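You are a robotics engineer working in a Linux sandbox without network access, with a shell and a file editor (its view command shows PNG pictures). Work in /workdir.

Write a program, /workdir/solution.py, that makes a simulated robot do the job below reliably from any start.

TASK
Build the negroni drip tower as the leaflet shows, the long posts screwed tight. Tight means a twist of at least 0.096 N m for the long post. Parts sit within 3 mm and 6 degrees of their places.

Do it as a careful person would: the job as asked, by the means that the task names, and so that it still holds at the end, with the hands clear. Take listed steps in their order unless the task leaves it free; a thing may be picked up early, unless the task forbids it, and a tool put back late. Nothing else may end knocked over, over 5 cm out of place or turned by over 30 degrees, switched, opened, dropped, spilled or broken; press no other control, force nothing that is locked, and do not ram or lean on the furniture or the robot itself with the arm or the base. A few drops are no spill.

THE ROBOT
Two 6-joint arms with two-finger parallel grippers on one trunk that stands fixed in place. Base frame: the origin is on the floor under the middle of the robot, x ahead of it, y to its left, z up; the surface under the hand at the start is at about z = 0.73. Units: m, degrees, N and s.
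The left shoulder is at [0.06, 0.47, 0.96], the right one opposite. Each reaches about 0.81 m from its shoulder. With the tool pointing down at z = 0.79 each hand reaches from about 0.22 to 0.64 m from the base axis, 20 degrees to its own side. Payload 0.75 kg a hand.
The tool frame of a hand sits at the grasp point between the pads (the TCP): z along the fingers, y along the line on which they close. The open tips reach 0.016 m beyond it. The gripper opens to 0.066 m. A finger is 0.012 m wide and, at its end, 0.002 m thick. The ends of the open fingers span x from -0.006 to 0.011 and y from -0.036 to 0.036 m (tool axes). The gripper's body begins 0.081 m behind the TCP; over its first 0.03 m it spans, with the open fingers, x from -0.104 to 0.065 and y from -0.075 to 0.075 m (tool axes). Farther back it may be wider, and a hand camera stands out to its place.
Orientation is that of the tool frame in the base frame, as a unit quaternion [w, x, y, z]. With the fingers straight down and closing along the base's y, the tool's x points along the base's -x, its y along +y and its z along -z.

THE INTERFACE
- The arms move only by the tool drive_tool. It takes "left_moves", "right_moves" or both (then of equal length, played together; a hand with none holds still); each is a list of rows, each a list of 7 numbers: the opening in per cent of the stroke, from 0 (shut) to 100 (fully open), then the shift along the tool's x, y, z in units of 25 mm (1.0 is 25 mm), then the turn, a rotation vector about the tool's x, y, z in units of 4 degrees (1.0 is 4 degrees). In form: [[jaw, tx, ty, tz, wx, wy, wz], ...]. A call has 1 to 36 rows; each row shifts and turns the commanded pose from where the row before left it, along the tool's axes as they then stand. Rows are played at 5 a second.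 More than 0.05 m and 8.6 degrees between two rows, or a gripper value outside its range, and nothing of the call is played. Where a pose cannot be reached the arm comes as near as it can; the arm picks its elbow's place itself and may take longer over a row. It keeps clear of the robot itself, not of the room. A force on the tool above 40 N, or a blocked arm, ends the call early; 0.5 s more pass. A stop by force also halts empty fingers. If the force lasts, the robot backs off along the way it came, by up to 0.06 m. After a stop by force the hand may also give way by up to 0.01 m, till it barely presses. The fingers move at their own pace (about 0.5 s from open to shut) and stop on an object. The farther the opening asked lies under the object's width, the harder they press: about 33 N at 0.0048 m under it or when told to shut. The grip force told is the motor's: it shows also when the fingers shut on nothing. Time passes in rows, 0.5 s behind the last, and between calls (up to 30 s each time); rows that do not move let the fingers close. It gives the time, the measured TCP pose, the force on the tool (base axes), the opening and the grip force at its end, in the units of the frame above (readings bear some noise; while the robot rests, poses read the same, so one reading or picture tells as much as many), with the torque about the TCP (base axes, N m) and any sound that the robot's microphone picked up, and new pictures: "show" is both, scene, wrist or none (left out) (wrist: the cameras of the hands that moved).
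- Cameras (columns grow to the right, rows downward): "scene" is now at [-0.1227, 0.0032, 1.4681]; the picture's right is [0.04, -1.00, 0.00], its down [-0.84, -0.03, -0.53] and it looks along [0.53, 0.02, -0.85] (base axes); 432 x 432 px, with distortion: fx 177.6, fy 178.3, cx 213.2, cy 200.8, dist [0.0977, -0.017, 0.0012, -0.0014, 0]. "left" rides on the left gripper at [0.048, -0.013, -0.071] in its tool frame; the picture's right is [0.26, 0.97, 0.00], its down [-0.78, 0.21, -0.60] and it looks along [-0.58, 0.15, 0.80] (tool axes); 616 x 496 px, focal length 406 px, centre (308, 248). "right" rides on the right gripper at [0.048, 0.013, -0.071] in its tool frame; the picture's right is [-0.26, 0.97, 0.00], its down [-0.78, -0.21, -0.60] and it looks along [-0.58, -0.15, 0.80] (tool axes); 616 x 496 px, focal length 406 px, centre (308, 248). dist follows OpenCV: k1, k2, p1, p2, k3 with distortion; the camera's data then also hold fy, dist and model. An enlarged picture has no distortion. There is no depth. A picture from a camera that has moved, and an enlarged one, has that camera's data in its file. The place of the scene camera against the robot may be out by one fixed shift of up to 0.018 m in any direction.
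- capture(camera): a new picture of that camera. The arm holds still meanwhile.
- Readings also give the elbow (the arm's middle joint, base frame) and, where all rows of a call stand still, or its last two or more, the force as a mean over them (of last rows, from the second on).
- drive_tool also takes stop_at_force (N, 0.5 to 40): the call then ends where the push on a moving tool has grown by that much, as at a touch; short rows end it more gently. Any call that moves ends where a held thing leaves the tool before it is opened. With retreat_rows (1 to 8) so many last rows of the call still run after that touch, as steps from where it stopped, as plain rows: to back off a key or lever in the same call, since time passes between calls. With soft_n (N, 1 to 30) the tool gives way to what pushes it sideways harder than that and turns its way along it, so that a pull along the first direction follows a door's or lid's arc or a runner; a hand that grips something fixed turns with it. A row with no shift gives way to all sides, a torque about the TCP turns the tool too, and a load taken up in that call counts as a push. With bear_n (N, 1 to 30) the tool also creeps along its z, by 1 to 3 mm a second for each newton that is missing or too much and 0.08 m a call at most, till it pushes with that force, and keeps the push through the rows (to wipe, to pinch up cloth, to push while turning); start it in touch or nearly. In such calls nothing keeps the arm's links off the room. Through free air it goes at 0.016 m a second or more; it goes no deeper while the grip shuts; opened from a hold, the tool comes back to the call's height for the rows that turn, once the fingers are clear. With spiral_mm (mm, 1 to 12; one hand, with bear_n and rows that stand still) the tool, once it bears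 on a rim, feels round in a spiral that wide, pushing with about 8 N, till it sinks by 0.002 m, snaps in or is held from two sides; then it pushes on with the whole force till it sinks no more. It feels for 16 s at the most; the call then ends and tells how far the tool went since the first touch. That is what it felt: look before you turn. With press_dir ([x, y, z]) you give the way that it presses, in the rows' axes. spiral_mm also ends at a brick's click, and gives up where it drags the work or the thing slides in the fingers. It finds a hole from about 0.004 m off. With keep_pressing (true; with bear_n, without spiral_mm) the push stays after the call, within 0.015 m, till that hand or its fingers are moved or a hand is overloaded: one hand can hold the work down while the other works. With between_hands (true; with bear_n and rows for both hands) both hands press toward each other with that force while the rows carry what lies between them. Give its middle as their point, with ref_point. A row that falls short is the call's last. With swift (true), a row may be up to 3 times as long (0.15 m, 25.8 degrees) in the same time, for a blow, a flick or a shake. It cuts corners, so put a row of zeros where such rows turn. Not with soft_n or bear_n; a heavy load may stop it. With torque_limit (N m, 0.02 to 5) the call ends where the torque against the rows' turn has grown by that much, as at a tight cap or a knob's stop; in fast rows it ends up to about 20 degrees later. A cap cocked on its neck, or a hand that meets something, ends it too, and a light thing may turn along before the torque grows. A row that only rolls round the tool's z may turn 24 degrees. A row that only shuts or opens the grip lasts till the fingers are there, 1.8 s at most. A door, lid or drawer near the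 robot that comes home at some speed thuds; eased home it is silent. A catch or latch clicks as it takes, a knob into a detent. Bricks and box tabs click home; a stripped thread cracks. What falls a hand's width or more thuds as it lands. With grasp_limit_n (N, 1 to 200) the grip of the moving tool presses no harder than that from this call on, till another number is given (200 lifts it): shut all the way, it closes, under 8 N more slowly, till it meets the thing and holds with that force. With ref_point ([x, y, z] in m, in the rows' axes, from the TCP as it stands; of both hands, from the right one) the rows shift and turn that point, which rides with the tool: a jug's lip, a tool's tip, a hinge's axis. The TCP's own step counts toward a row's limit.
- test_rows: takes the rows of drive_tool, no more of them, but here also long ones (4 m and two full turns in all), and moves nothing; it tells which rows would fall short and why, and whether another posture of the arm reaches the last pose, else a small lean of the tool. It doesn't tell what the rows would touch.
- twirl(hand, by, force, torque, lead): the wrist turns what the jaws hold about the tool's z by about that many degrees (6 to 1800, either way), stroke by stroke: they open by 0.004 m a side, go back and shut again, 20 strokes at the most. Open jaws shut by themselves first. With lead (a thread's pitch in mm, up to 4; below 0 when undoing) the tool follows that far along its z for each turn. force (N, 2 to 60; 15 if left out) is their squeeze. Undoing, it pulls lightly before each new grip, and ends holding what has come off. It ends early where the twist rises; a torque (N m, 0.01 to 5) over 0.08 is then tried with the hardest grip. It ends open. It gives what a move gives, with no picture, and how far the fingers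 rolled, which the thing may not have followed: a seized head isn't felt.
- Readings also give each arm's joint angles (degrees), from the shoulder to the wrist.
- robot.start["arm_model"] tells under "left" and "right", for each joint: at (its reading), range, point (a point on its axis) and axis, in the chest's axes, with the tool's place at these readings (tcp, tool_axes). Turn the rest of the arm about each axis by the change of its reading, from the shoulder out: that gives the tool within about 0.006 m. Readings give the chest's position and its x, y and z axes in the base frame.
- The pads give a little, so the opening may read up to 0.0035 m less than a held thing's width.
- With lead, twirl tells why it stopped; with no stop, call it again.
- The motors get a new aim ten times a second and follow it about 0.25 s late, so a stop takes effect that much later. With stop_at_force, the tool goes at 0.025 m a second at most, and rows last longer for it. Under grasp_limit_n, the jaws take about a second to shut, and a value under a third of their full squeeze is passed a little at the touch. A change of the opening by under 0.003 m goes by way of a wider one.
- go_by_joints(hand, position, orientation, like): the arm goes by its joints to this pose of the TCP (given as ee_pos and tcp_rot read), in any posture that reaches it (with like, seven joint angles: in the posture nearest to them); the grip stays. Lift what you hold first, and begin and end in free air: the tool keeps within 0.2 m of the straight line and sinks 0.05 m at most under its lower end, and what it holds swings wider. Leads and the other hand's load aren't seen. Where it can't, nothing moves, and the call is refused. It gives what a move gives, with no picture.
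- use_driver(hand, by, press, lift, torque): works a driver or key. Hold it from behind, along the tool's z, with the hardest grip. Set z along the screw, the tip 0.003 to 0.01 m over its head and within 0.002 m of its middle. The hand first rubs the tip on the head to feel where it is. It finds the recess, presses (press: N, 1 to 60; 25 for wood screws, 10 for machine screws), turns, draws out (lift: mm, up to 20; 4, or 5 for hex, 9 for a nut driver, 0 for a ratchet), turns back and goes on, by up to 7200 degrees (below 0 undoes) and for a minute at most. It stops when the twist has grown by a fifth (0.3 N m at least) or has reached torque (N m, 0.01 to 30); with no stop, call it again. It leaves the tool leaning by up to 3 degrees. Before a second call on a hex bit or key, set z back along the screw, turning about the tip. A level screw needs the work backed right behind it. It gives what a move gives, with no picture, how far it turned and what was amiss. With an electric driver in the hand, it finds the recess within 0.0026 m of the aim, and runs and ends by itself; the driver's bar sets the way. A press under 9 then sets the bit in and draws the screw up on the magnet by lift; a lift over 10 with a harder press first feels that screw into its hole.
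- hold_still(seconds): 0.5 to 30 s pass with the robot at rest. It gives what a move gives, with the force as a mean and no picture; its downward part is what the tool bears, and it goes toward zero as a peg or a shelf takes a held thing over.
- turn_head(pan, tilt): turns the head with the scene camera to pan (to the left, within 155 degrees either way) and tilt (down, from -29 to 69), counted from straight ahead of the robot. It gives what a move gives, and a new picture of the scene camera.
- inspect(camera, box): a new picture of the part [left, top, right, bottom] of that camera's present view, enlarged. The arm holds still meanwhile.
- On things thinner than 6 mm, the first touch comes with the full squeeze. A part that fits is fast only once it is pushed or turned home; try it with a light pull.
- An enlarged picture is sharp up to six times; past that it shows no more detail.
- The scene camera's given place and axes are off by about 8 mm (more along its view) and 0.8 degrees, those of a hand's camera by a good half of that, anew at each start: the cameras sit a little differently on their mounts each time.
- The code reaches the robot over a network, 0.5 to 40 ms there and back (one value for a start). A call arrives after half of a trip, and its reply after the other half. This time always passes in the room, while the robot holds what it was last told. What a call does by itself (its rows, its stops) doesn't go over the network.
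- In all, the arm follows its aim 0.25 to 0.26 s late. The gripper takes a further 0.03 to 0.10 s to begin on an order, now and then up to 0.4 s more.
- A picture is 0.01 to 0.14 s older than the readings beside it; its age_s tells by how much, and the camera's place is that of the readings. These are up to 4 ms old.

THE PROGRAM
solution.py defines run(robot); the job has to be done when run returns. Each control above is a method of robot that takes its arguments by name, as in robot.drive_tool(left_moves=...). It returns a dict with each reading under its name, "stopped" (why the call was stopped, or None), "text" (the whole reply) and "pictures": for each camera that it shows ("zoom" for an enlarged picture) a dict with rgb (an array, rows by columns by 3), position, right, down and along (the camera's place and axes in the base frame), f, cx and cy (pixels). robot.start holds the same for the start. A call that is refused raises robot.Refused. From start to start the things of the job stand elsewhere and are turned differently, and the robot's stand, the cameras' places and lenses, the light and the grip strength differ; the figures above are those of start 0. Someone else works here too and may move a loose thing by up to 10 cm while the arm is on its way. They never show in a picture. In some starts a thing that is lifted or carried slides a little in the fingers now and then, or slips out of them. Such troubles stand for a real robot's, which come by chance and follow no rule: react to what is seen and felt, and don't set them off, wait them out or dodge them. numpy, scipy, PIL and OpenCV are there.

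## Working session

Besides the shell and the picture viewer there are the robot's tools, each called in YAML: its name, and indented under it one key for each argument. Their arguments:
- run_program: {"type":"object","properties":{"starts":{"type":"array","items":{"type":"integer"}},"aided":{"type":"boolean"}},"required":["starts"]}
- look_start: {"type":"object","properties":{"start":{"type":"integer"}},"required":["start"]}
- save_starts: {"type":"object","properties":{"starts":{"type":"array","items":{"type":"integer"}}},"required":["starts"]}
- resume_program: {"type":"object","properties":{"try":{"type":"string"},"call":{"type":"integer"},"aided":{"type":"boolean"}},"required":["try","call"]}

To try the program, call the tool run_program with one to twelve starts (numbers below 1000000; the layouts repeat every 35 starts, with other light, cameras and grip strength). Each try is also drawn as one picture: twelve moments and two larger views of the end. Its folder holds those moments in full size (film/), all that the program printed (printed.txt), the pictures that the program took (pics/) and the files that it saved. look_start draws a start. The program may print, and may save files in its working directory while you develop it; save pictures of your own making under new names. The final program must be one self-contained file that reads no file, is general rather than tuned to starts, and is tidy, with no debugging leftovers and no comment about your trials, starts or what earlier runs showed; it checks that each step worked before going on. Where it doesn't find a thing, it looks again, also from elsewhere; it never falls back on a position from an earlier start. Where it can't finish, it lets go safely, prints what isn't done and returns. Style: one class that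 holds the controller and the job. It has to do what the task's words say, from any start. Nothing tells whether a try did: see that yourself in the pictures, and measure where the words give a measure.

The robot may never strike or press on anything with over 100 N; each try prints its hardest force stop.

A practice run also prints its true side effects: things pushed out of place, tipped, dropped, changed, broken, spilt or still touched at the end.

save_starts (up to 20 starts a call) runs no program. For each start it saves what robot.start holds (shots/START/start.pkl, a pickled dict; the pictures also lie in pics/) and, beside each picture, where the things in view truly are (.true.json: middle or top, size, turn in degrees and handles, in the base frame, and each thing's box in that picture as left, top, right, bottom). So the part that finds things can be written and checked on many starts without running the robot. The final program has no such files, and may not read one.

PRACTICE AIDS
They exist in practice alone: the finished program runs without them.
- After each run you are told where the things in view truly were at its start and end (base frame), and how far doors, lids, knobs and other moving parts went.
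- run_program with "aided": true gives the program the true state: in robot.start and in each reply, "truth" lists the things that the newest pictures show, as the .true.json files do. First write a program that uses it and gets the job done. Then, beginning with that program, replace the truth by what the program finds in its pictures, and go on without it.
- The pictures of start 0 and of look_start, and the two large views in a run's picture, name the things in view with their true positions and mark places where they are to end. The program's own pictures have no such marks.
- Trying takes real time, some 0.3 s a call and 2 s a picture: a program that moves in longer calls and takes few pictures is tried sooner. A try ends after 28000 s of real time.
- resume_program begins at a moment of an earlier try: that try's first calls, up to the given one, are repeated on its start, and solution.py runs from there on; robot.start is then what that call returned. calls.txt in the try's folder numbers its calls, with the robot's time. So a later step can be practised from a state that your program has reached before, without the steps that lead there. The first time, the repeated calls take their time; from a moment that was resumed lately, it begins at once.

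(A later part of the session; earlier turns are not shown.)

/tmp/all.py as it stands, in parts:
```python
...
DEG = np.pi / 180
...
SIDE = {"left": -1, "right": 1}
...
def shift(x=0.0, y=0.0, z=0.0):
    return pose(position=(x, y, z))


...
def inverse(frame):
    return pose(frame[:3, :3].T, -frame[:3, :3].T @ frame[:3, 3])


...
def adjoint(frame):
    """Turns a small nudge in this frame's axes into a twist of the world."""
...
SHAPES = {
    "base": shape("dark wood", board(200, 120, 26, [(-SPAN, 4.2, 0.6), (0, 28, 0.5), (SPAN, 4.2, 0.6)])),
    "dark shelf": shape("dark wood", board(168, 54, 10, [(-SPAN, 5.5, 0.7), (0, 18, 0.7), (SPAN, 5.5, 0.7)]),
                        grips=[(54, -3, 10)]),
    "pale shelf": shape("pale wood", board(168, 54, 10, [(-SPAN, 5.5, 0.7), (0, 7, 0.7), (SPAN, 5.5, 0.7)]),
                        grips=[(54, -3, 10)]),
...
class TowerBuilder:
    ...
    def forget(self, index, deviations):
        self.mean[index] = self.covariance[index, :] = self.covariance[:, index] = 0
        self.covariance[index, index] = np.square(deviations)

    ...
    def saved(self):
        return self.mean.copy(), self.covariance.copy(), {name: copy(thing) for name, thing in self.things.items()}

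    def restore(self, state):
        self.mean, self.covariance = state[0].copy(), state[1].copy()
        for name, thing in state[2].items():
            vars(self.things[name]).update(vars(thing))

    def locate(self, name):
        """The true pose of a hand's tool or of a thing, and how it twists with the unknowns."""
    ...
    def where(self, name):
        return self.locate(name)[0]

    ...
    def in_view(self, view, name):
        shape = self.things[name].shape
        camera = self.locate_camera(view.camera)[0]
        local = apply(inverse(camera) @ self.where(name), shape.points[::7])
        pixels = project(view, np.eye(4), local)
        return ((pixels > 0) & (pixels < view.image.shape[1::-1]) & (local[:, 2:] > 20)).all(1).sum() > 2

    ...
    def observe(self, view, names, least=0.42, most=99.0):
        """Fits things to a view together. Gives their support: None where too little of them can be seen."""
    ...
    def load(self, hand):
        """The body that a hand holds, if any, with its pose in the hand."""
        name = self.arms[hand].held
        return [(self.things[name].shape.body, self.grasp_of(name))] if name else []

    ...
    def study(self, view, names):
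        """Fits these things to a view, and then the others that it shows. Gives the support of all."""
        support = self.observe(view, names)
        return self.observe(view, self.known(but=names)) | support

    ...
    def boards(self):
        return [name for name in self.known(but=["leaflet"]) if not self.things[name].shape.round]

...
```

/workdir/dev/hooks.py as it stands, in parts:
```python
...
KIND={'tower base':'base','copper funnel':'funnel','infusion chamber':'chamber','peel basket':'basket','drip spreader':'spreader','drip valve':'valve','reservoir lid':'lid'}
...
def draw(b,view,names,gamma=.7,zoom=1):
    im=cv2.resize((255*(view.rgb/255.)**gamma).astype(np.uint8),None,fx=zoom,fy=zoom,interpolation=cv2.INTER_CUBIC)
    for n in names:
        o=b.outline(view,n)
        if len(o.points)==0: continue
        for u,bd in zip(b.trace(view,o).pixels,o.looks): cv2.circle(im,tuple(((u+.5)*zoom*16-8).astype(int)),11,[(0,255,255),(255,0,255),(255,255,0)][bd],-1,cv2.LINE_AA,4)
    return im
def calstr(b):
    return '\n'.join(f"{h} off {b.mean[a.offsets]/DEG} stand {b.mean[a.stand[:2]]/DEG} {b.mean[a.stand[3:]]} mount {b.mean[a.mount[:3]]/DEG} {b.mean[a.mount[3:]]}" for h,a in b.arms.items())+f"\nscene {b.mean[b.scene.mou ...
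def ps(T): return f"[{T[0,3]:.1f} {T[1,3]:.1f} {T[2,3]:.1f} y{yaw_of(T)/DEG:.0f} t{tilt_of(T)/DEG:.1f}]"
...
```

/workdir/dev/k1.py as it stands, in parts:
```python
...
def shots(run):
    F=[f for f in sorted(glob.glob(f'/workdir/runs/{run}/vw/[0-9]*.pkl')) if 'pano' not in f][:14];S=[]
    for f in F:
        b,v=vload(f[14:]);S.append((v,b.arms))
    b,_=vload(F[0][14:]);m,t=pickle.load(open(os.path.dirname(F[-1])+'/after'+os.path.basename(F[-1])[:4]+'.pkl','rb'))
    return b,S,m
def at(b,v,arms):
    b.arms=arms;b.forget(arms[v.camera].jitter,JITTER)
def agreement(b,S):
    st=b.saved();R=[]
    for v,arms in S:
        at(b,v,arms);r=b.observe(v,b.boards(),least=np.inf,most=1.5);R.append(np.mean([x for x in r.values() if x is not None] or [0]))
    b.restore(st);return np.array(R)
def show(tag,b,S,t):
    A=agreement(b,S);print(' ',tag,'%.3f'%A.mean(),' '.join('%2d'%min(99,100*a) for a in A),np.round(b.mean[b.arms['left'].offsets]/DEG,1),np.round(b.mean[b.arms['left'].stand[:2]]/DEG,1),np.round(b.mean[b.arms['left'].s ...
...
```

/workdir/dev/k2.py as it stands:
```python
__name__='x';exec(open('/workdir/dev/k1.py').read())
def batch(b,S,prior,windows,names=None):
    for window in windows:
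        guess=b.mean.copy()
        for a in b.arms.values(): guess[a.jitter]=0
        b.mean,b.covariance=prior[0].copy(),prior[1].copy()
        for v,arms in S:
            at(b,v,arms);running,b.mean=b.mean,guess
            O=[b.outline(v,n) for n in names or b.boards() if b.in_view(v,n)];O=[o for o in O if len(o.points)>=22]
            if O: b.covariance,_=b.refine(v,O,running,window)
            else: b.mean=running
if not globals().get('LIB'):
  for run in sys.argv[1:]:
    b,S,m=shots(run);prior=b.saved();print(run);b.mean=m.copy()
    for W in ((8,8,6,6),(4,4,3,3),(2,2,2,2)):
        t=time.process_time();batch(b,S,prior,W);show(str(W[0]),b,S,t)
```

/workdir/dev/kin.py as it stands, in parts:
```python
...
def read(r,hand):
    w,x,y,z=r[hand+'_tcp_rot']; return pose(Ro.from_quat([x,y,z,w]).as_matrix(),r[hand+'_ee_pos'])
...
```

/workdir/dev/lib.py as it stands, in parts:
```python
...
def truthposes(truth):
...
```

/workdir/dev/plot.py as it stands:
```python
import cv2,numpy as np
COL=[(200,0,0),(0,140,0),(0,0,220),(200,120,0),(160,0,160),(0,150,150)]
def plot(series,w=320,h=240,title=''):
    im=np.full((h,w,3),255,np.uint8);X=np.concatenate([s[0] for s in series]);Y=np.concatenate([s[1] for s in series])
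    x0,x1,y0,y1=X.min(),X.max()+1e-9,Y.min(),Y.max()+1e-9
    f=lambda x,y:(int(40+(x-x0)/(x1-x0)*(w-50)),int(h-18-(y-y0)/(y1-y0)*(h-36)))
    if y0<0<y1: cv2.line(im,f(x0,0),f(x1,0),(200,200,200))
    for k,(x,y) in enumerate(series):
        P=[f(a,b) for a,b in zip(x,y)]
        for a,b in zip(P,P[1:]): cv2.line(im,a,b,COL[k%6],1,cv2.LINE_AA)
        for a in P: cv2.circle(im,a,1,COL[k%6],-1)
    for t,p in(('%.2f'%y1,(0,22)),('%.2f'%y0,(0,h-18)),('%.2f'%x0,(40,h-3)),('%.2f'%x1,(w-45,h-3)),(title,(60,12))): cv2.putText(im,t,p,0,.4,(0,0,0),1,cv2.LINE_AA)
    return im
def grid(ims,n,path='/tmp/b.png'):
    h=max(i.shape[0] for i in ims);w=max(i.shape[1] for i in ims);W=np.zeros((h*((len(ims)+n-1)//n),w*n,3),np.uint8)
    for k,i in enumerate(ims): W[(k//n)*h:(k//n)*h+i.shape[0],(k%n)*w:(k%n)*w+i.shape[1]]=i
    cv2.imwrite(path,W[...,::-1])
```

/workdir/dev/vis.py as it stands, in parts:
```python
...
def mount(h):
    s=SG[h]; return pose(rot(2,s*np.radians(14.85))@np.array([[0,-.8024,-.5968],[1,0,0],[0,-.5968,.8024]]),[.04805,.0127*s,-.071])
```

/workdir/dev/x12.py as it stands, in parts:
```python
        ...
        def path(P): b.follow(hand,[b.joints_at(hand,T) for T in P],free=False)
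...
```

View /tmp/b.png

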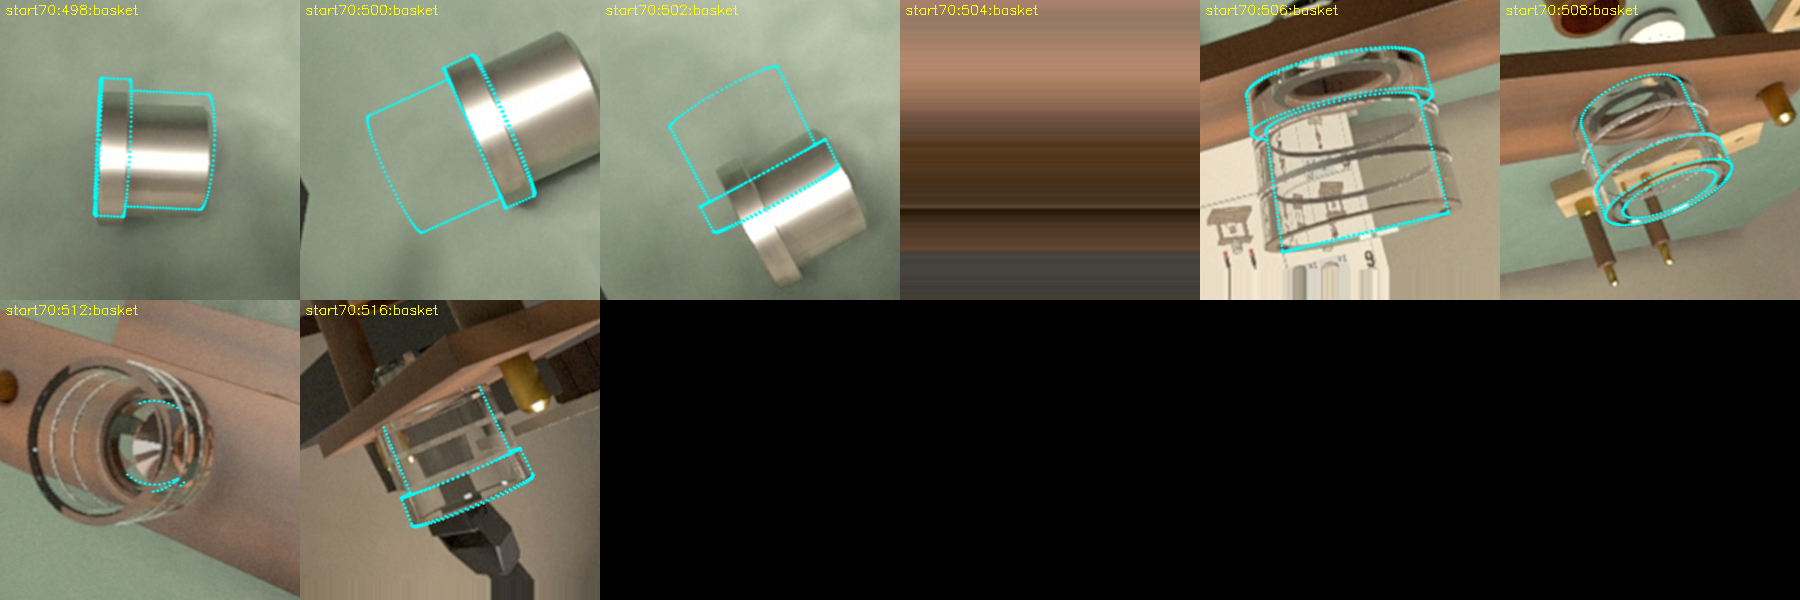

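```bash
cd /workdir; ls shots | sort -n | tr '\n' ' '; ls shots/0 shots/0/pics; python3 -c "
import json;d=json.load(open([f for f in __import__('glob').glob('shots/0/pics/*scene*.true.json')][0]));print(json.dumps(d)[:900])"; cat dev/k3.py; cat dev/lib.py | head -30; ls runs | tail -45 | tr '\n' ' '
```

```text
0 1 2 3 4 5 6 7 8 9 10 11 12 13 14 15 16 17 18 19 shots/0:
pics
start.pkl

shots/0/pics:
000_left.json
000_left.png
000_left.true.json
000_right.json
000_right.png
000_right.true.json
000_scene.json
000_scene.png
000_scene.true.json
{"time_s": 0.0, "things": [{"name": "tower base", "centre": [0.473, 0.101, 0.743], "size": [0.2, 0.12, 0.026], "yaw": -85.0, "tilt": 0, "foot_top_z": [0.73, 0.756], "box": [181, 167, 222, 189]}, {"name": "short post", "centre": [0.631, 0.309, 0.801], "size": [0.021, 0.021, 0.098], "yaw": -54.0, "tilt": 0, "foot_top_z": [0.752, 0.85], "box": [161, 138, 169, 155]}, {"name": "short post", "centre": [0.666, 0.26, 0.801], "size": [0.021, 0.021, 0.098], "yaw": -54.0, "tilt": 0, "foot_top_z": [0.752, 0.85], "box": [172, 135, 178, 151]}, {"name": "finial", "centre": [0.61, -0.011, 0.743], "size": [0.018, 0.018, 0.026], "yaw": -127.0, "tilt": 0, "foot_top_z": [0.73, 0.756]}, {"name": "dark shelf", "centre": [0.347, 0.346, 0.749], "size": [0.168, 0.054, 0.01], "yaw": -74.0, "tilt": 0, "foot_top_z": [0.744, 0.754], "box": [128, 187, 167, 205]}, {"name": "pale shelf", "centre": [0.443, 0.374, 0.749]
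LIB=1;exec(open('/workdir/dev/k2.py').read())
for run in sys.argv[1:]:
    b,S,m=shots(run);prior=b.saved();print(run);b.mean=m.copy();batch(b,S,prior,(8,8,6,6));st=b.saved();ims=[]
    for v,arms in S:
        b.restore(st);at(b,v,arms);j=arms[v.camera].jitter;r0=b.observe(v,b.boards(),least=np.inf,most=1.5)
        best=(0,)
        for k in range(2):
            b.restore(st);b.forget(j,[.7*DEG]*3+[4]*3);r=b.observe(v,b.boards(),least=0);sc=np.mean([x for x in r.values() if x is not None])
            if sc>best[0]: best=sc,r,b.mean[j].copy(),draw(b,v,[n for n in b.boards() if b.in_view(v,n)])
        print(' ',v.camera[0],np.round(arms[v.camera].q/DEG).astype(int),'%.2f -> %.2f'%(np.mean([x for x in r0.values() if x is not None]),best[0]),best[2][:3]/DEG,np.round(best[2][3:],1),{n[:6]:round(float(x),2) for n,x in best[1].items() if x is not None},'f %.1f'%v.f,v.centre);ims.append(best[3])
    cv2.imwrite(f'/tmp/k_{run}.png',np.vstack([np.hstack(ims[:3]),np.hstack(ims[3:6])])[...,::-1])
import glob,pickle,sys,time,json
for _f in sorted(glob.glob('/workdir/src/[a-z]_*.py')): pass
exec(compile(''.join(open(f).read() for f in sorted(glob.glob('/workdir/src/[a-y]_*.py'))),'/tmp/all.py','exec'))
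open('/tmp/all.py','w').write(''.join(open(f).read() for f in sorted(glob.glob('/workdir/src/[a-y]_*.py'))))
from plot import grid,plot
np.set_printoptions(precision=2,suppress=True,linewidth=220)
KIND={'tower base':'base','copper funnel':'funnel','infusion chamber':'chamber','peel basket':'basket','drip spreader':'spreader','drip valve':'valve','reservoir lid':'lid'}
def truthposes(truth):
    out={};n={}
    for t in truth:
        k=KIND.get(t['name'],t['name'])
        if k not in SHAPES: continue
        name=k
        if k in('long post','short post','finial'): n[k]=n.get(k,0)+1;name=f'{k} {n[k]}'
        T=shift(t['centre'][0]*1e3,t['centre'][1]*1e3,t['foot_top_z'][0]*1e3)@turn(2,t['yaw']*DEG)
        if k=='valve': T=T@turn(2,-np.pi/2)@shift(-5.5)
        out[name]=T
    return out
def draw(b,view,names,gamma=.7,zoom=1):
    im=cv2.resize((255*(view.rgb/255.)**gamma).astype(np.uint8),None,fx=zoom,fy=zoom,interpolation=cv2.INTER_CUBIC)
    for n in names:
        o=b.outline(view,n)
        if len(o.points)==0: continue
        for u,bd in zip(b.trace(view,o).pixels,o.looks): cv2.circle(im,tuple(((u+.5)*zoom*16-8).astype(int)),13,[(0,255,255),(255,0,255),(255,255,0)][bd],-1,cv2.LINE_AA,4)
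    return im
def calstr(b):
    return '\n'.join(f"{h} off {b.mean[a.offsets]/DEG} stand {b.mean[a.stand[:2]]/DEG} {b.mean[a.stand[3:]]} mount {b.mean[a.mount[:3]]/DEG} {b.mean[a.mount[3:]]}" for h,a in b.arms.items())+f"\nscene {b.mean[b.scene.mount[:3]]/DEG} {b.mean[b.scene.mount[3:]]}"
037_start13 037_start14 037_start16 037_start17 037_start18 038_start0 038_start12 038_start13 038_start3 038_start5 038_start6 039_start14 039_start15 039_start19 039_start36 039_start37 039_start4 039_start44 039_start46 040_start20 040_start21 040_start22 040_start23 040_start24 040_start25 040_start26 040_start27 041_start55 041_start56 041_start57 041_start58 041_start59 041_start60 041_start61 041_start62 042_start70 042_start71 042_start72 042_start73 042_start74 042_start75 042_start76 042_start77 042_start78 042_start79 
```

save_starts:
  starts: [72,73,75,59,70,71,74]

```text
shots/72: start.pkl, pics/000_scene.true.json, pics/000_right.true.json, pics/000_left.true.json
shots/73: start.pkl, pics/000_scene.true.json, pics/000_right.true.json, pics/000_left.true.json
shots/75: start.pkl, pics/000_scene.true.json, pics/000_right.true.json, pics/000_left.true.json
shots/59: start.pkl, pics/000_scene.true.json, pics/000_right.true.json, pics/000_left.true.json
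shots/70: start.pkl, pics/000_scene.true.json, pics/000_right.true.json, pics/000_left.true.json
shots/71: start.pkl, pics/000_scene.true.json, pics/000_right.true.json, pics/000_left.true.json
shots/74: start.pkl, pics/000_scene.true.json, pics/000_right.true.json, pics/000_left.true.json
```

```bash
cd /workdir; cat > dev/k4.py <<'E'
LIB=1;exec(open('/workdir/dev/k2.py').read())
for run in sys.argv[1:]:
    K=run.split('start')[1];b,S,m=shots(run);prior=b.saved();print(run)
    T=json.load(open(f'/workdir/shots/{K}/pics/000_scene.true.json'))['things'];print([t['name'] for t in T if KIND.get(t['name'],t['name']) not in SHAPES])
    P=truthposes(T)
    for n in b.boards():
        print('  ',n,ps(b.where(n)),ps(P[n]) if n in P else '')
    b.mean=m.copy()
    for n in b.boards():
        print('  after',n,ps(b.where(n)),ps(P[n]) if n in P else '')
    print(calstr(b))
    for h in SIDE:
        s=pickle.load(open(f'/workdir/shots/{K}/start.pkl','rb'));print(h,[(j['point']) for j in s['arm_model'][h]['joints']][:2] if 'joints' in s['arm_model'][h] else s['arm_model'][h], s['pictures'][h]['f'])
    print({k:v for k,v in s.items() if 'chest' in k})
E
OMP_NUM_THREADS=1 python3 dev/k4.py 042_start75 042_start72 2>&1 | cut -c1-400
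```

```text
042_start75
[]
   base [489.6 30.8 730.0 y90 t0.0] [475.0 49.0 730.0 y-89 t0.0]
   rack [684.1 231.2 730.1 y-86 t0.1] 
   shelf rest [476.1 333.5 730.0 y96 t0.0] 
   long block [558.0 -252.4 730.1 y-99 t0.3] 
   small block [439.6 -350.7 730.0 y89 t0.2] 
   dark shelf [426.2 328.6 744.0 y95 t0.0] [407.0 344.0 744.0 y-84 t0.0]
   pale shelf [526.2 337.9 744.0 y95 t0.1] [506.0 355.0 744.0 y-84 t0.0]
  after base [487.0 32.3 730.1 y90 t0.1] [475.0 49.0 730.0 y-89 t0.0]
  after rack [682.9 231.4 729.9 y-86 t0.3] 
  after shelf rest [475.6 334.6 729.9 y96 t0.0] 
  after long block [553.9 -250.4 730.0 y-99 t0.4] 
  after small block [434.7 -347.5 730.0 y89 t0.2] 
  after dark shelf [425.3 329.8 744.0 y95 t0.2] [407.0 344.0 744.0 y-84 t0.0]
  after pale shelf [525.4 338.5 744.1 y95 t0.4] [506.0 355.0 744.0 y-84 t0.0]
left off [ 2.28  0.24 -1.52 -3.59  1.45 -1.13] stand [0.94 1.23] [20.52 -2.98  6.8 ] mount [0.44 0.2  0.18] [-0.07 -9.72  2.81]
right off [ 1.1   0.55 -0.06 -7.3   0.55 -2.53] stand [-0.38 -0.5 ] [ 3.87 -3.09  0.25] mount [0.16 0.22 0.15] [-2.71 -2.65  8.92]
scene [ 0.21 -0.11  0.59] [-4.08  1.03 -6.84]
left {'at': [40.47, 6.9, 0.0, 90.11, -0.04, 83.88, 40.29], 'range': [[-175.0, 175.0], [-104.0, 70.0], [0.0, 0.0], [2.0, 178.0], [-175.0, 175.0], [-105.0, 126.0], [-175.0, 175.0]], 'point': [[0.06, 0.47, -0.048], [0.06, 0.47, 0.0], [0.06, 0.47, 0.0], [0.1324, 0.4082, 0.2907], [0.2834, 0.2794, 0.2663], [0.3589, 0.215, 0.2541], [0.3578, 0.2161, 0.1493]], 'axis': [[0.0, 0.0, -1.0], [0.649, 0.7608, 0.0
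right {'at': [53.65, 24.25, 0.0, 65.47, 0.24, 91.2, 53.42], 'range': [[-175.0, 175.0], [-104.0, 70.0], [0.0, 0.0], [2.0, 178.0], [-175.0, 175.0], [-105.0, 126.0], [-175.0, 175.0]], 'point': [[0.06, -0.47, -0.0481], [0.06, -0.47, 0.0], [0.06, -0.47, 0.0], [0.1652, -0.3271, 0.2491], [0.2838, -0.166, 0.2501], [0.343, -0.0854, 0.2505], [0.3417, -0.0865, 0.1458]], 'axis': [[0.0, 0.0, 1.0], [-0.8054, 0.
{'chest position': [-0.0001, 0.0, 0.96], 'chest axes': [[1.0, 0.0, 0.0], [0.0, 1.0, 0.0], [0.0, 0.0, 1.0]]}
042_start72
[]
   base [449.2 -107.5 730.0 y99 t0.1] [460.0 -105.0 730.0 y-82 t0.0]
   rack [544.1 211.0 730.1 y-80 t0.2] 
   shelf rest [385.4 175.6 730.0 y84 t0.0] 
   long block [530.2 -393.8 730.1 y-90 t0.4] 
   small block [420.4 -485.3 730.0 y90 t0.2] 
   dark shelf [336.4 180.8 744.0 y83 t0.0] [349.0 181.0 744.0 y-97 t0.0]
   pale shelf [436.3 169.0 744.0 y83 t0.1] [449.0 169.0 744.0 y-97 t0.0]
  after base [451.3 -106.5 729.8 y99 t0.2] [460.0 -105.0 730.0 y-82 t0.0]
  after rack [546.0 210.8 730.0 y-80 t0.3] 
  after shelf rest [387.9 175.8 729.9 y84 t0.0] 
  after long block [532.2 -392.6 729.8 y-90 t0.5] 
  after small block [422.2 -484.0 730.1 y90 t0.3] 
  after dark shelf [338.7 181.1 744.0 y83 t0.1] [349.0 181.0 744.0 y-97 t0.0]
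  after pale shelf [438.4 169.4 744.1 y83 t0.2] [449.0 169.0 744.0 y-97 t0.0]
left off [-0.32  0.39 -0.09  0.58 -2.14  2.75] stand [0.02 0.09] [-17.78  -0.13   4.79] mount [-0.01  0.21  0.05] [5.63 1.41 6.66]
right off [ 1.28  0.04 -0.34 -3.72  0.21  2.19] stand [-0.31  0.38] [-8.05 -0.77  2.81] mount [0.32 0.35 0.28] [ 1.79 -2.68  6.03]
scene [-0.33  0.24 -0.09] [-0.79  2.29 11.32]
left {'at': [54.33, 27.53, 0.0, 58.6, 0.01, 94.78, 54.05], 'range': [[-175.0, 175.0], [-104.0, 70.0], [0.0, 0.0], [2.0, 178.0], [-175.0, 175.0], [-105.0, 126.0], [-175.0, 175.0]], 'point': [[0.06, 0.47, -0.048], [0.06, 0.47, 0.0], [0.06, 0.47, 0.0], [0.1716, 0.3144, 0.2385], [0.288, 0.1523, 0.252], [0.3462, 0.0713, 0.2587], [0.3452, 0.0726, 0.154]], 'axis': [[0.0, 0.0, -1.0], [0.8124, 0.5831, 0.0]
right {'at': [25.11, 11.82, 0.0, 85.26, 0.18, 83.81, 24.84], 'range': [[-175.0, 175.0], [-104.0, 70.0], [0.0, 0.0], [2.0, 178.0], [-175.0, 175.0], [-105.0, 126.0], [-175.0, 175.0]], 'point': [[0.06, -0.47, -0.0481], [0.06, -0.47, 0.0], [0.06, -0.47, 0.0], [0.1684, -0.4192, 0.2815], [0.3481, -0.335, 0.2568], [0.438, -0.2929, 0.2445], [0.4364, -0.2933, 0.1398]], 'axis': [[0.0, 0.0, 1.0], [-0.4243, 0
{'chest position': [-0.0, -0.0001, 0.9601], 'chest axes': [[1.0, 0.0, 0.0], [0.0, 1.0, 0.0], [0.0, 0.0, 1.0]]}
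```

```bash
cd /workdir; cat > dev/k5.py <<'E'
LIB=1;exec(open('/workdir/dev/k2.py').read())
def pin(b,K):
    P=truthposes(json.load(open(f'/workdir/shots/{K}/pics/000_scene.true.json'))['things'])
    for n in ('base','dark shelf','pale shelf'):
        F,ch=b.locate(n);H=(adjoint(inverse(shift(*F[:3,3])))@ch)[3:5];r=(P[n]-F)[:2,3]
        G=b.covariance@H.T@np.linalg.inv(H@b.covariance@H.T+np.eye(2));b.mean=b.mean+G@r;b.covariance=b.covariance-G@H@b.covariance
if __name__!='y':
 for run in sys.argv[1:]:
    K=run.split('start')[1];K=K if os.path.exists('/workdir/shots/'+K) else int(K)%35;b,S,m=shots(run);pin(b,K);prior=b.saved();print(run,b.mean[b.scene.mount[:3]]/DEG,b.mean[b.scene.mount[3:]]);rng=np.random.default_rng(0)
    best=None
    for k in range(3):
        b.restore(prior);t=time.process_time()
        for i in rng.permutation(14):
            at(b,*S[i]);b.study(S[i][0],b.boards())
        batch(b,S,prior,(6,6,4,3));A=agreement(b,S);show('shuffle',b,S,t)
        if best is None or A.mean()>best[0]: best=A.mean(),calstr(b)
    print(best[1])
E
OMP_NUM_THREADS=1 python3 dev/k5.py 042_start75 042_start72 042_start73 041_start59 2>&1 | cut -c1-200
```

```text
042_start75 [0.19 0.03 0.85] [-17.26  10.63 -17.87]
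  shuffle 0.847 83 69 63 83 86 77 88 87 89 94 92 89 92 88 [ 2.   0.3 -0.4 -2.9  1.7 -1.5] [0.1 0.1] [13.  1.  1.] 7s
  shuffle 0.846 84 65 60 82 85 80 87 87 90 94 92 89 93 89 [ 2.   0.3 -0.4 -2.9  1.6 -1.5] [0.2 0. ] [13.  1.  1.] 7s
  shuffle 0.844 84 65 61 83 85 79 88 86 90 94 91 89 91 88 [ 2.   0.2 -0.3 -2.9  1.6 -1.5] [0.2 0.1] [14.  1.  2.] 7s
left off [ 2.02  0.28 -0.39 -2.94  1.68 -1.55] stand [0.14 0.07] [13.35  1.01  1.4 ] mount [0.3  0.2  0.18] [  0.18 -10.57   1.54]
right off [ 1.21  0.58 -0.09 -7.28  0.57 -2.55] stand [-0.46 -0.61] [-6.89  8.48 -0.17] mount [0.13 0.23 0.16] [-2.95 -2.67  8.92]
scene [ 0.34 -0.1   0.51] [-15.73  11.72 -13.21]
042_start72 [-0.39 -0.01 -0.46] [ 2.69 -4.58 15.55]
  shuffle 0.871 82 80 78 88 85 75 81 91 86 89 99 93 95 90 [-0.6  0.2  0.2  0.6 -2.1  2.7] [-0.1 -0. ] [-11.  -2.   2.] 8s
  shuffle 0.870 82 80 78 88 85 75 81 90 86 89 98 93 95 89 [-0.6  0.2  0.2  0.6 -2.1  2.7] [-0.1 -0. ] [-11.  -2.   2.] 7s
  shuffle 0.873 82 80 79 89 85 75 81 90 87 89 99 93 95 90 [-0.6  0.2  0.2  0.6 -2.1  2.7] [-0.1 -0. ] [-11.  -2.   2.] 7s
left off [-0.56  0.16  0.19  0.62 -2.14  2.7 ] stand [-0.08 -0.  ] [-11.12  -2.07   2.22] mount [0.03 0.25 0.08] [5.45 1.87 6.28]
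right off [ 1.46  0.2  -0.4  -3.72  0.26  2.18] stand [-0.31  0.04] [ 0.25 -0.46  0.98] mount [0.43 0.38 0.3 ] [ 1.58 -1.88  5.71]
scene [-0.15  0.19 -0.25] [-0.85 -0.52 18.43]
042_start73 [ 0.24  0.04 -0.12] [ 0.68  2.87 -9.04]
  shuffle 0.797 87 74 90 84 83 68 75 77 82 76 73 75 89 76 [-1.  -0.3 -0.4  3.2  0.8  2. ] [-0.1  0.6] [3. 3. 3.] 7s
  shuffle 0.796 86 76 88 84 83 69 75 77 81 75 73 75 89 76 [-1.  -0.3 -0.4  3.2  0.8  2. ] [-0.1  0.6] [3. 3. 3.] 7s
  shuffle 0.795 87 75 88 84 83 68 75 77 81 75 72 75 89 76 [-1.  -0.3 -0.4  3.2  0.8  2. ] [-0.1  0.6] [3. 3. 3.] 7s
left off [-1.01 -0.34 -0.36  3.17  0.85  2.03] stand [-0.06  0.61] [3.42 3.08 3.07] mount [ 0.18 -0.33 -0.28] [ 0.04  1.28 -1.43]
right off [-0.06 -0.16  0.19  0.02 -1.91 -2.66] stand [0.1  0.36] [-3.88 -0.85  2.62] mount [0.01 0.32 0.23] [-3.08 -2.41  2.65]
scene [ 0.48  0.19 -0.19] [-3.08  6.65 -5.29]
041_start59 [ 0.4  -0.54 -1.1 ] [ 15.87 -17.09  16.  ]
  shuffle 0.859 88 77 78 83 96 76 76 90 80 95 84 85 91 97 [-3.5 -0.3  0.3  7.8 -1.3  0.9] [-0.4  0.1] [-11.   1.   2.] 7s
  shuffle 0.858 87 78 77 83 96 77 76 89 80 95 84 85 91 97 [-3.5 -0.2  0.3  7.8 -1.3  0.9] [-0.5  0.1] [-11.   1.   2.] 6s
  shuffle 0.857 88 76 78 83 96 76 76 90 80 95 84 85 91 97 [-3.5 -0.3  0.3  7.8 -1.3  0.9] [-0.4  0.1] [-11.   1.   2.] 6s
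left off [-3.5  -0.32  0.31  7.81 -1.33  0.95] stand [-0.4   0.14] [-11.07   0.67   2.17] mount [ 0.52 -0.12 -0.12] [ 1.23  2.77 -3.97]
right off [ 1.16 -0.18 -0.03 -0.85 -0.78  2.46] stand [0.05 0.29] [ 4.81 -5.45  1.03] mount [0.37 0.09 0.15] [-3.72  3.15 -4.95]
scene [ 0.78 -0.35 -0.65] [12.54 -9.23 16.19]
```

```bash
cd /workdir; python3 -c "
import pickle;s=pickle.load(open('shots/75/start.pkl','rb'));print(s['arm_model']['left'])"
```

```text
{'at': [40.47, 6.9, 0.0, 90.11, -0.04, 83.88, 40.29], 'range': [[-175.0, 175.0], [-104.0, 70.0], [0.0, 0.0], [2.0, 178.0], [-175.0, 175.0], [-105.0, 126.0], [-175.0, 175.0]], 'point': [[0.06, 0.47, -0.048], [0.06, 0.47, 0.0], [0.06, 0.47, 0.0], [0.1324, 0.4082, 0.2907], [0.2834, 0.2794, 0.2663], [0.3589, 0.215, 0.2541], [0.3578, 0.2161, 0.1493]], 'axis': [[0.0, 0.0, -1.0], [0.649, 0.7608, 0.0], [0.0, 0.0, 0.0], [0.649, 0.7608, 0.0], [-0.7551, 0.6442, 0.122], [0.6491, 0.7607, 0.0008], [0.0113, -0.0106, 0.9999]], 'slides': [False, False, False, False, False, False, False], 'tcp': [0.3568, 0.2171, 0.0543], 'tool_axes': [[-0.9999, 0.0024, 0.0105], [0.0025, 0.9999, 0.0106], [-0.0105, 0.0106, -0.9999]]}
```

```bash
cd /workdir; cat > dev/k6.py <<'E'
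LIB=1;exec(open('/workdir/dev/k2.py').read())
def widen(b):
    for a in b.arms.values():
        b.forget(a.offsets,np.array([1.7,0.5,0.5,4.2,2.0,3.0])*DEG);b.forget(a.stand,[.4*DEG,.4*DEG,0,8,8,3]);b.forget(a.mount,[.35*DEG]*3+[4.5,4.5,6])
for run in sys.argv[1:]:
    b,S,m=shots(run);widen(b);print(run)
    for part in (S[:7],S[7:]):
        prior=b.saved();best=None;out=[]
        for k in range(7):
            b.restore(prior);t=time.process_time()
            for v,arms in part[k:]+part[:k]:
                at(b,v,arms);b.observe(v,b.boards())
            A0=agreement(b,part).mean()
            batch(b,part,prior,(8,6,4,3));A=agreement(b,part);out.append('%2d>%2d'%(100*A0,100*A.mean()))
            if best is None or A.mean()>best[0]: best=A.mean(),b.saved()
        b.restore(best[1]);a=b.arms[v.camera];print('  ',*out,'|',np.round(b.mean[a.offsets]/DEG,1),np.round(b.mean[a.stand[3:]]),'%.1fs'%(time.process_time()-t),flush=True)
E
(OMP_NUM_THREADS=1 python3 dev/k6.py 042_start75 042_start72 042_start73 042_start70 042_start71 > /tmp/k6a.txt 2>&1 &) ; OMP_NUM_THREADS=1 python3 dev/k6.py 041_start59 040_start25 040_start27 042_start74 042_start76 > /tmp/k6b.txt 2>&1; sleep 10; cat /tmp/k6a.txt /tmp/k6b.txt | cut -c1-200
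```

```text
042_start75
   76>79 73>79 74>79 75>79 75>79 76>79 74>79 | [ 1.8  0.3 -0.4 -2.9  1.7 -1.5] [ 26. -13.   2.] 3.3s
   57>60 86>89 86>90 72>74 88>90 69>80 87>89 | [ 1.2  0.6 -0.1 -7.3  0.6 -2.6] [ 7. -3.  0.] 2.7s
042_start72
   80>82 80>83 81>82 79>82 80>82 80>82 81>82 | [-0.2  0.2  0.2  0.6 -2.2  2.7] [-18.   1.   3.] 2.3s
   92>92 92>92 91>92 91>92 91>92 91>92 92>92 | [ 1.3  0.2 -0.4 -3.7  0.3  2.2] [-10.   0.   1.] 2.7s
042_start73
   77>79 78>79 79>79 78>79 77>79 77>79 78>79 | [-1.2 -0.3 -0.4  3.2  0.8  2. ] [8. 3. 4.] 2.1s
   77>78 76>78 76>78 76>78 75>78 75>78 76>78 | [ 0.  -0.1  0.2  0.  -1.9 -2.7] [ 3. -1.  3.] 2.2s
042_start70
   82>83 82>82 82>82 82>83 82>82 82>82 82>82 | [ 1.2  0.1  0.2 -2.7 -0.5  0.4] [  3. -11.   2.] 2.4s
   86>88 88>88 88>88 86>88 88>88 87>88 87>88 | [-1.3  0.  -0.3  2.5  2.7 -2.1] [ 2. -9.  1.] 2.2s
042_start71
   82>84 82>84 82>84 82>84 83>83 84>85 85>85 | [-0.8 -0.3 -0.1  1.7  1.6 -4.5] [3. 0. 1.] 2.6s
   90>90 89>90 90>90 90>90 90>90 90>90 89>90 | [-0.8  0.2  0.   2.8  0.1  1.2] [ 2. -3.  3.] 2.6s
041_start59
   70>82 81>83 77>83 80>82 82>82 69>82 70>82 | [-2.7 -0.2  0.2  7.8 -1.4  0.9] [-26.  12.   2.] 3.1s
   88>89 88>89 86>89 86>89 88>89 87>89 87>88 | [ 0.8 -0.2 -0.  -0.8 -0.8  2.5] [-17.   1.   1.] 1.9s
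040_start25
   64>69 64>70 65>70 66>70 65>70 70>72 64>72 | [-0.3 -0.  -0.4 -0.3  0.7  5.6] [-4.  3.  3.] 2.7s
   88>88 87>88 88>88 88>88 88>88 88>88 88>88 | [ 0.5  0.2 -0.6 -0.6  0.   7.2] [-2.  3.  1.] 2.6s
040_start27
   75>79 79>78 80>79 79>78 80>79 78>79 78>79 | [-0.8 -0.6 -0.  -0.1  2.3 -1.6] [9. 7. 3.] 2.3s
   87>88 88>88 87>88 88>88 87>88 88>88 87>88 | [ 0.7  0.5 -0.2 -0.9  1.9  4.8] [15.  8.  3.] 2.5s
042_start74
   83>84 84>84 82>84 83>84 82>84 84>84 83>84 | [ 0.3 -0.2  0.  -0.1 -2.5 -0.1] [ 9. -7.  1.] 2.9s
   91>91 91>91 91>91 91>91 91>91 91>91 91>91 | [ 0.5 -0.3 -0.3 -2.6 -3.   6.2] [-0. -6.  1.] 2.8s
042_start76
   87>87 87>87 87>87 87>87 87>87 87>87 87>87 | [-0.4 -0.2  0.1  1.1  2.   2.2] [ 7. -0.  2.] 2.1s
   93>93 93>93 93>93 93>93 93>93 93>93 93>93 | [ 0.8 -0.1  0.2 -2.5 -0.4 -6.7] [ 1. -0.  3.] 1.9s
```

```bash
cd /workdir; cat > dev/k7.py <<'E'
exec(open('/workdir/dev/k6.py').read().split('for run in')[0])
for run in sys.argv[1:]:
    b,S,m=shots(run);widen(b);print(run);prior=b.saved();part=S[:7];best=None
    for k in range(3):
        b.restore(prior)
        for v,arms in part[k:]+part[:k]:
            at(b,v,arms);b.observe(v,b.boards())
        batch(b,part,prior,(8,6,4,3));A=agreement(b,part)
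        if best is None or A.mean()>best[0]: best=A.mean(),b.saved()
    f0=part[0][0].f;out=[]
    for sc in (.98,.99,1,1.01,1.02):
        for v,_ in part: v.f=f0*sc
        b.restore(best[1]);batch(b,part,prior,(6,6,4,3,2));out.append('%.3f'%agreement(b,part).mean())
    for v,_ in part: v.f=f0
    print('  f',*out);b.restore(best[1]);ims=[]
    for v,arms in part[:6]:
        at(b,v,arms);r=b.observe(v,b.boards(),least=0,most=1.5);print('    ',{n:round(float(x),2) for n,x in r.items() if x is not None});ims.append(draw(b,v,[n for n in b.boards() if b.in_view(v,n)]))
    cv2.imwrite(f'/tmp/k_{run}.png',np.vstack([np.hstack(ims[:3]),np.hstack(ims[3:6])])[...,::-1])
E
(OMP_NUM_THREADS=1 python3 dev/k7.py 042_start75 042_start73 > /tmp/k6a.txt 2>&1 &) ; OMP_NUM_THREADS=1 python3 dev/k7.py 040_start25 040_start27 > /tmp/k6b.txt 2>&1; sleep 5; cat /tmp/k6a.txt /tmp/k6b.txt | cut -c1-200
```

```text
042_start75
  f 0.744 0.790 0.787 0.765 0.747
     {'base': 0.86, 'rack': 1.0, 'long block': 0.92, 'small block': 0.75}
     {'shelf rest': 0.37, 'dark shelf': 0.88, 'pale shelf': 0.82}
     {'rack': 0.67, 'shelf rest': 0.45, 'dark shelf': 0.82, 'pale shelf': 0.72}
     {'rack': 0.97, 'shelf rest': 0.69, 'dark shelf': 0.77, 'pale shelf': 0.86}
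     {'base': 0.85, 'rack': 0.94, 'shelf rest': 0.74, 'long block': 0.92, 'dark shelf': 0.79, 'pale shelf': 0.9}
     {'base': 0.69, 'rack': 0.98, 'long block': 0.79, 'small block': 0.76}
042_start73
  f 0.771 0.805 0.795 0.773 0.748
     {'base': 0.82, 'rack': 0.94}
     {'base': 0.85, 'rack': 0.84, 'shelf rest': 0.72, 'small block': 0.62, 'dark shelf': 0.85, 'pale shelf': 0.83}
     {'base': 0.78, 'long block': 0.93}
     {'base': 0.92, 'rack': 0.98, 'shelf rest': 0.56, 'dark shelf': 0.87, 'pale shelf': 0.84}
     {'base': 0.82, 'long block': 0.69, 'small block': 0.94}
     {'base': 0.82, 'long block': 0.51}
040_start25
  f 0.670 0.704 0.714 0.688 0.677
     {'base': 0.84, 'shelf rest': 0.51, 'pale shelf': 0.47}
     {'base': 0.65, 'shelf rest': 0.54, 'dark shelf': 0.8, 'pale shelf': 0.6}
     {'base': 0.78, 'rack': 0.83, 'shelf rest': 0.68, 'long block': 0.77, 'small block': 0.81, 'dark shelf': 0.8, 'pale shelf': 0.64}
     {'base': 0.85, 'long block': 0.68, 'small block': 0.87, 'pale shelf': 0.55}
     {'base': 0.8, 'long block': 0.79, 'pale shelf': 0.85}
     {'base': 0.74, 'long block': 0.82}
040_start27
  f 0.760 0.788 0.787 0.801 0.765
     {'base': 0.85, 'rack': 0.92, 'long block': 0.9}
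     {'base': 0.9, 'rack': 0.97, 'shelf rest': 0.62, 'dark shelf': 0.9, 'pale shelf': 0.86}
     {'rack': 0.92, 'shelf rest': 0.41, 'dark shelf': 0.84, 'pale shelf': 0.82}
     {'rack': 0.89, 'shelf rest': 0.56, 'dark shelf': 0.75, 'pale shelf': 0.71}
     {'base': 0.8, 'rack': 0.71, 'long block': 0.97, 'pale shelf': 0.5}
     {'base': 0.89, 'long block': 0.92, 'small block': 0.87, 'pale shelf': 0.26}
```

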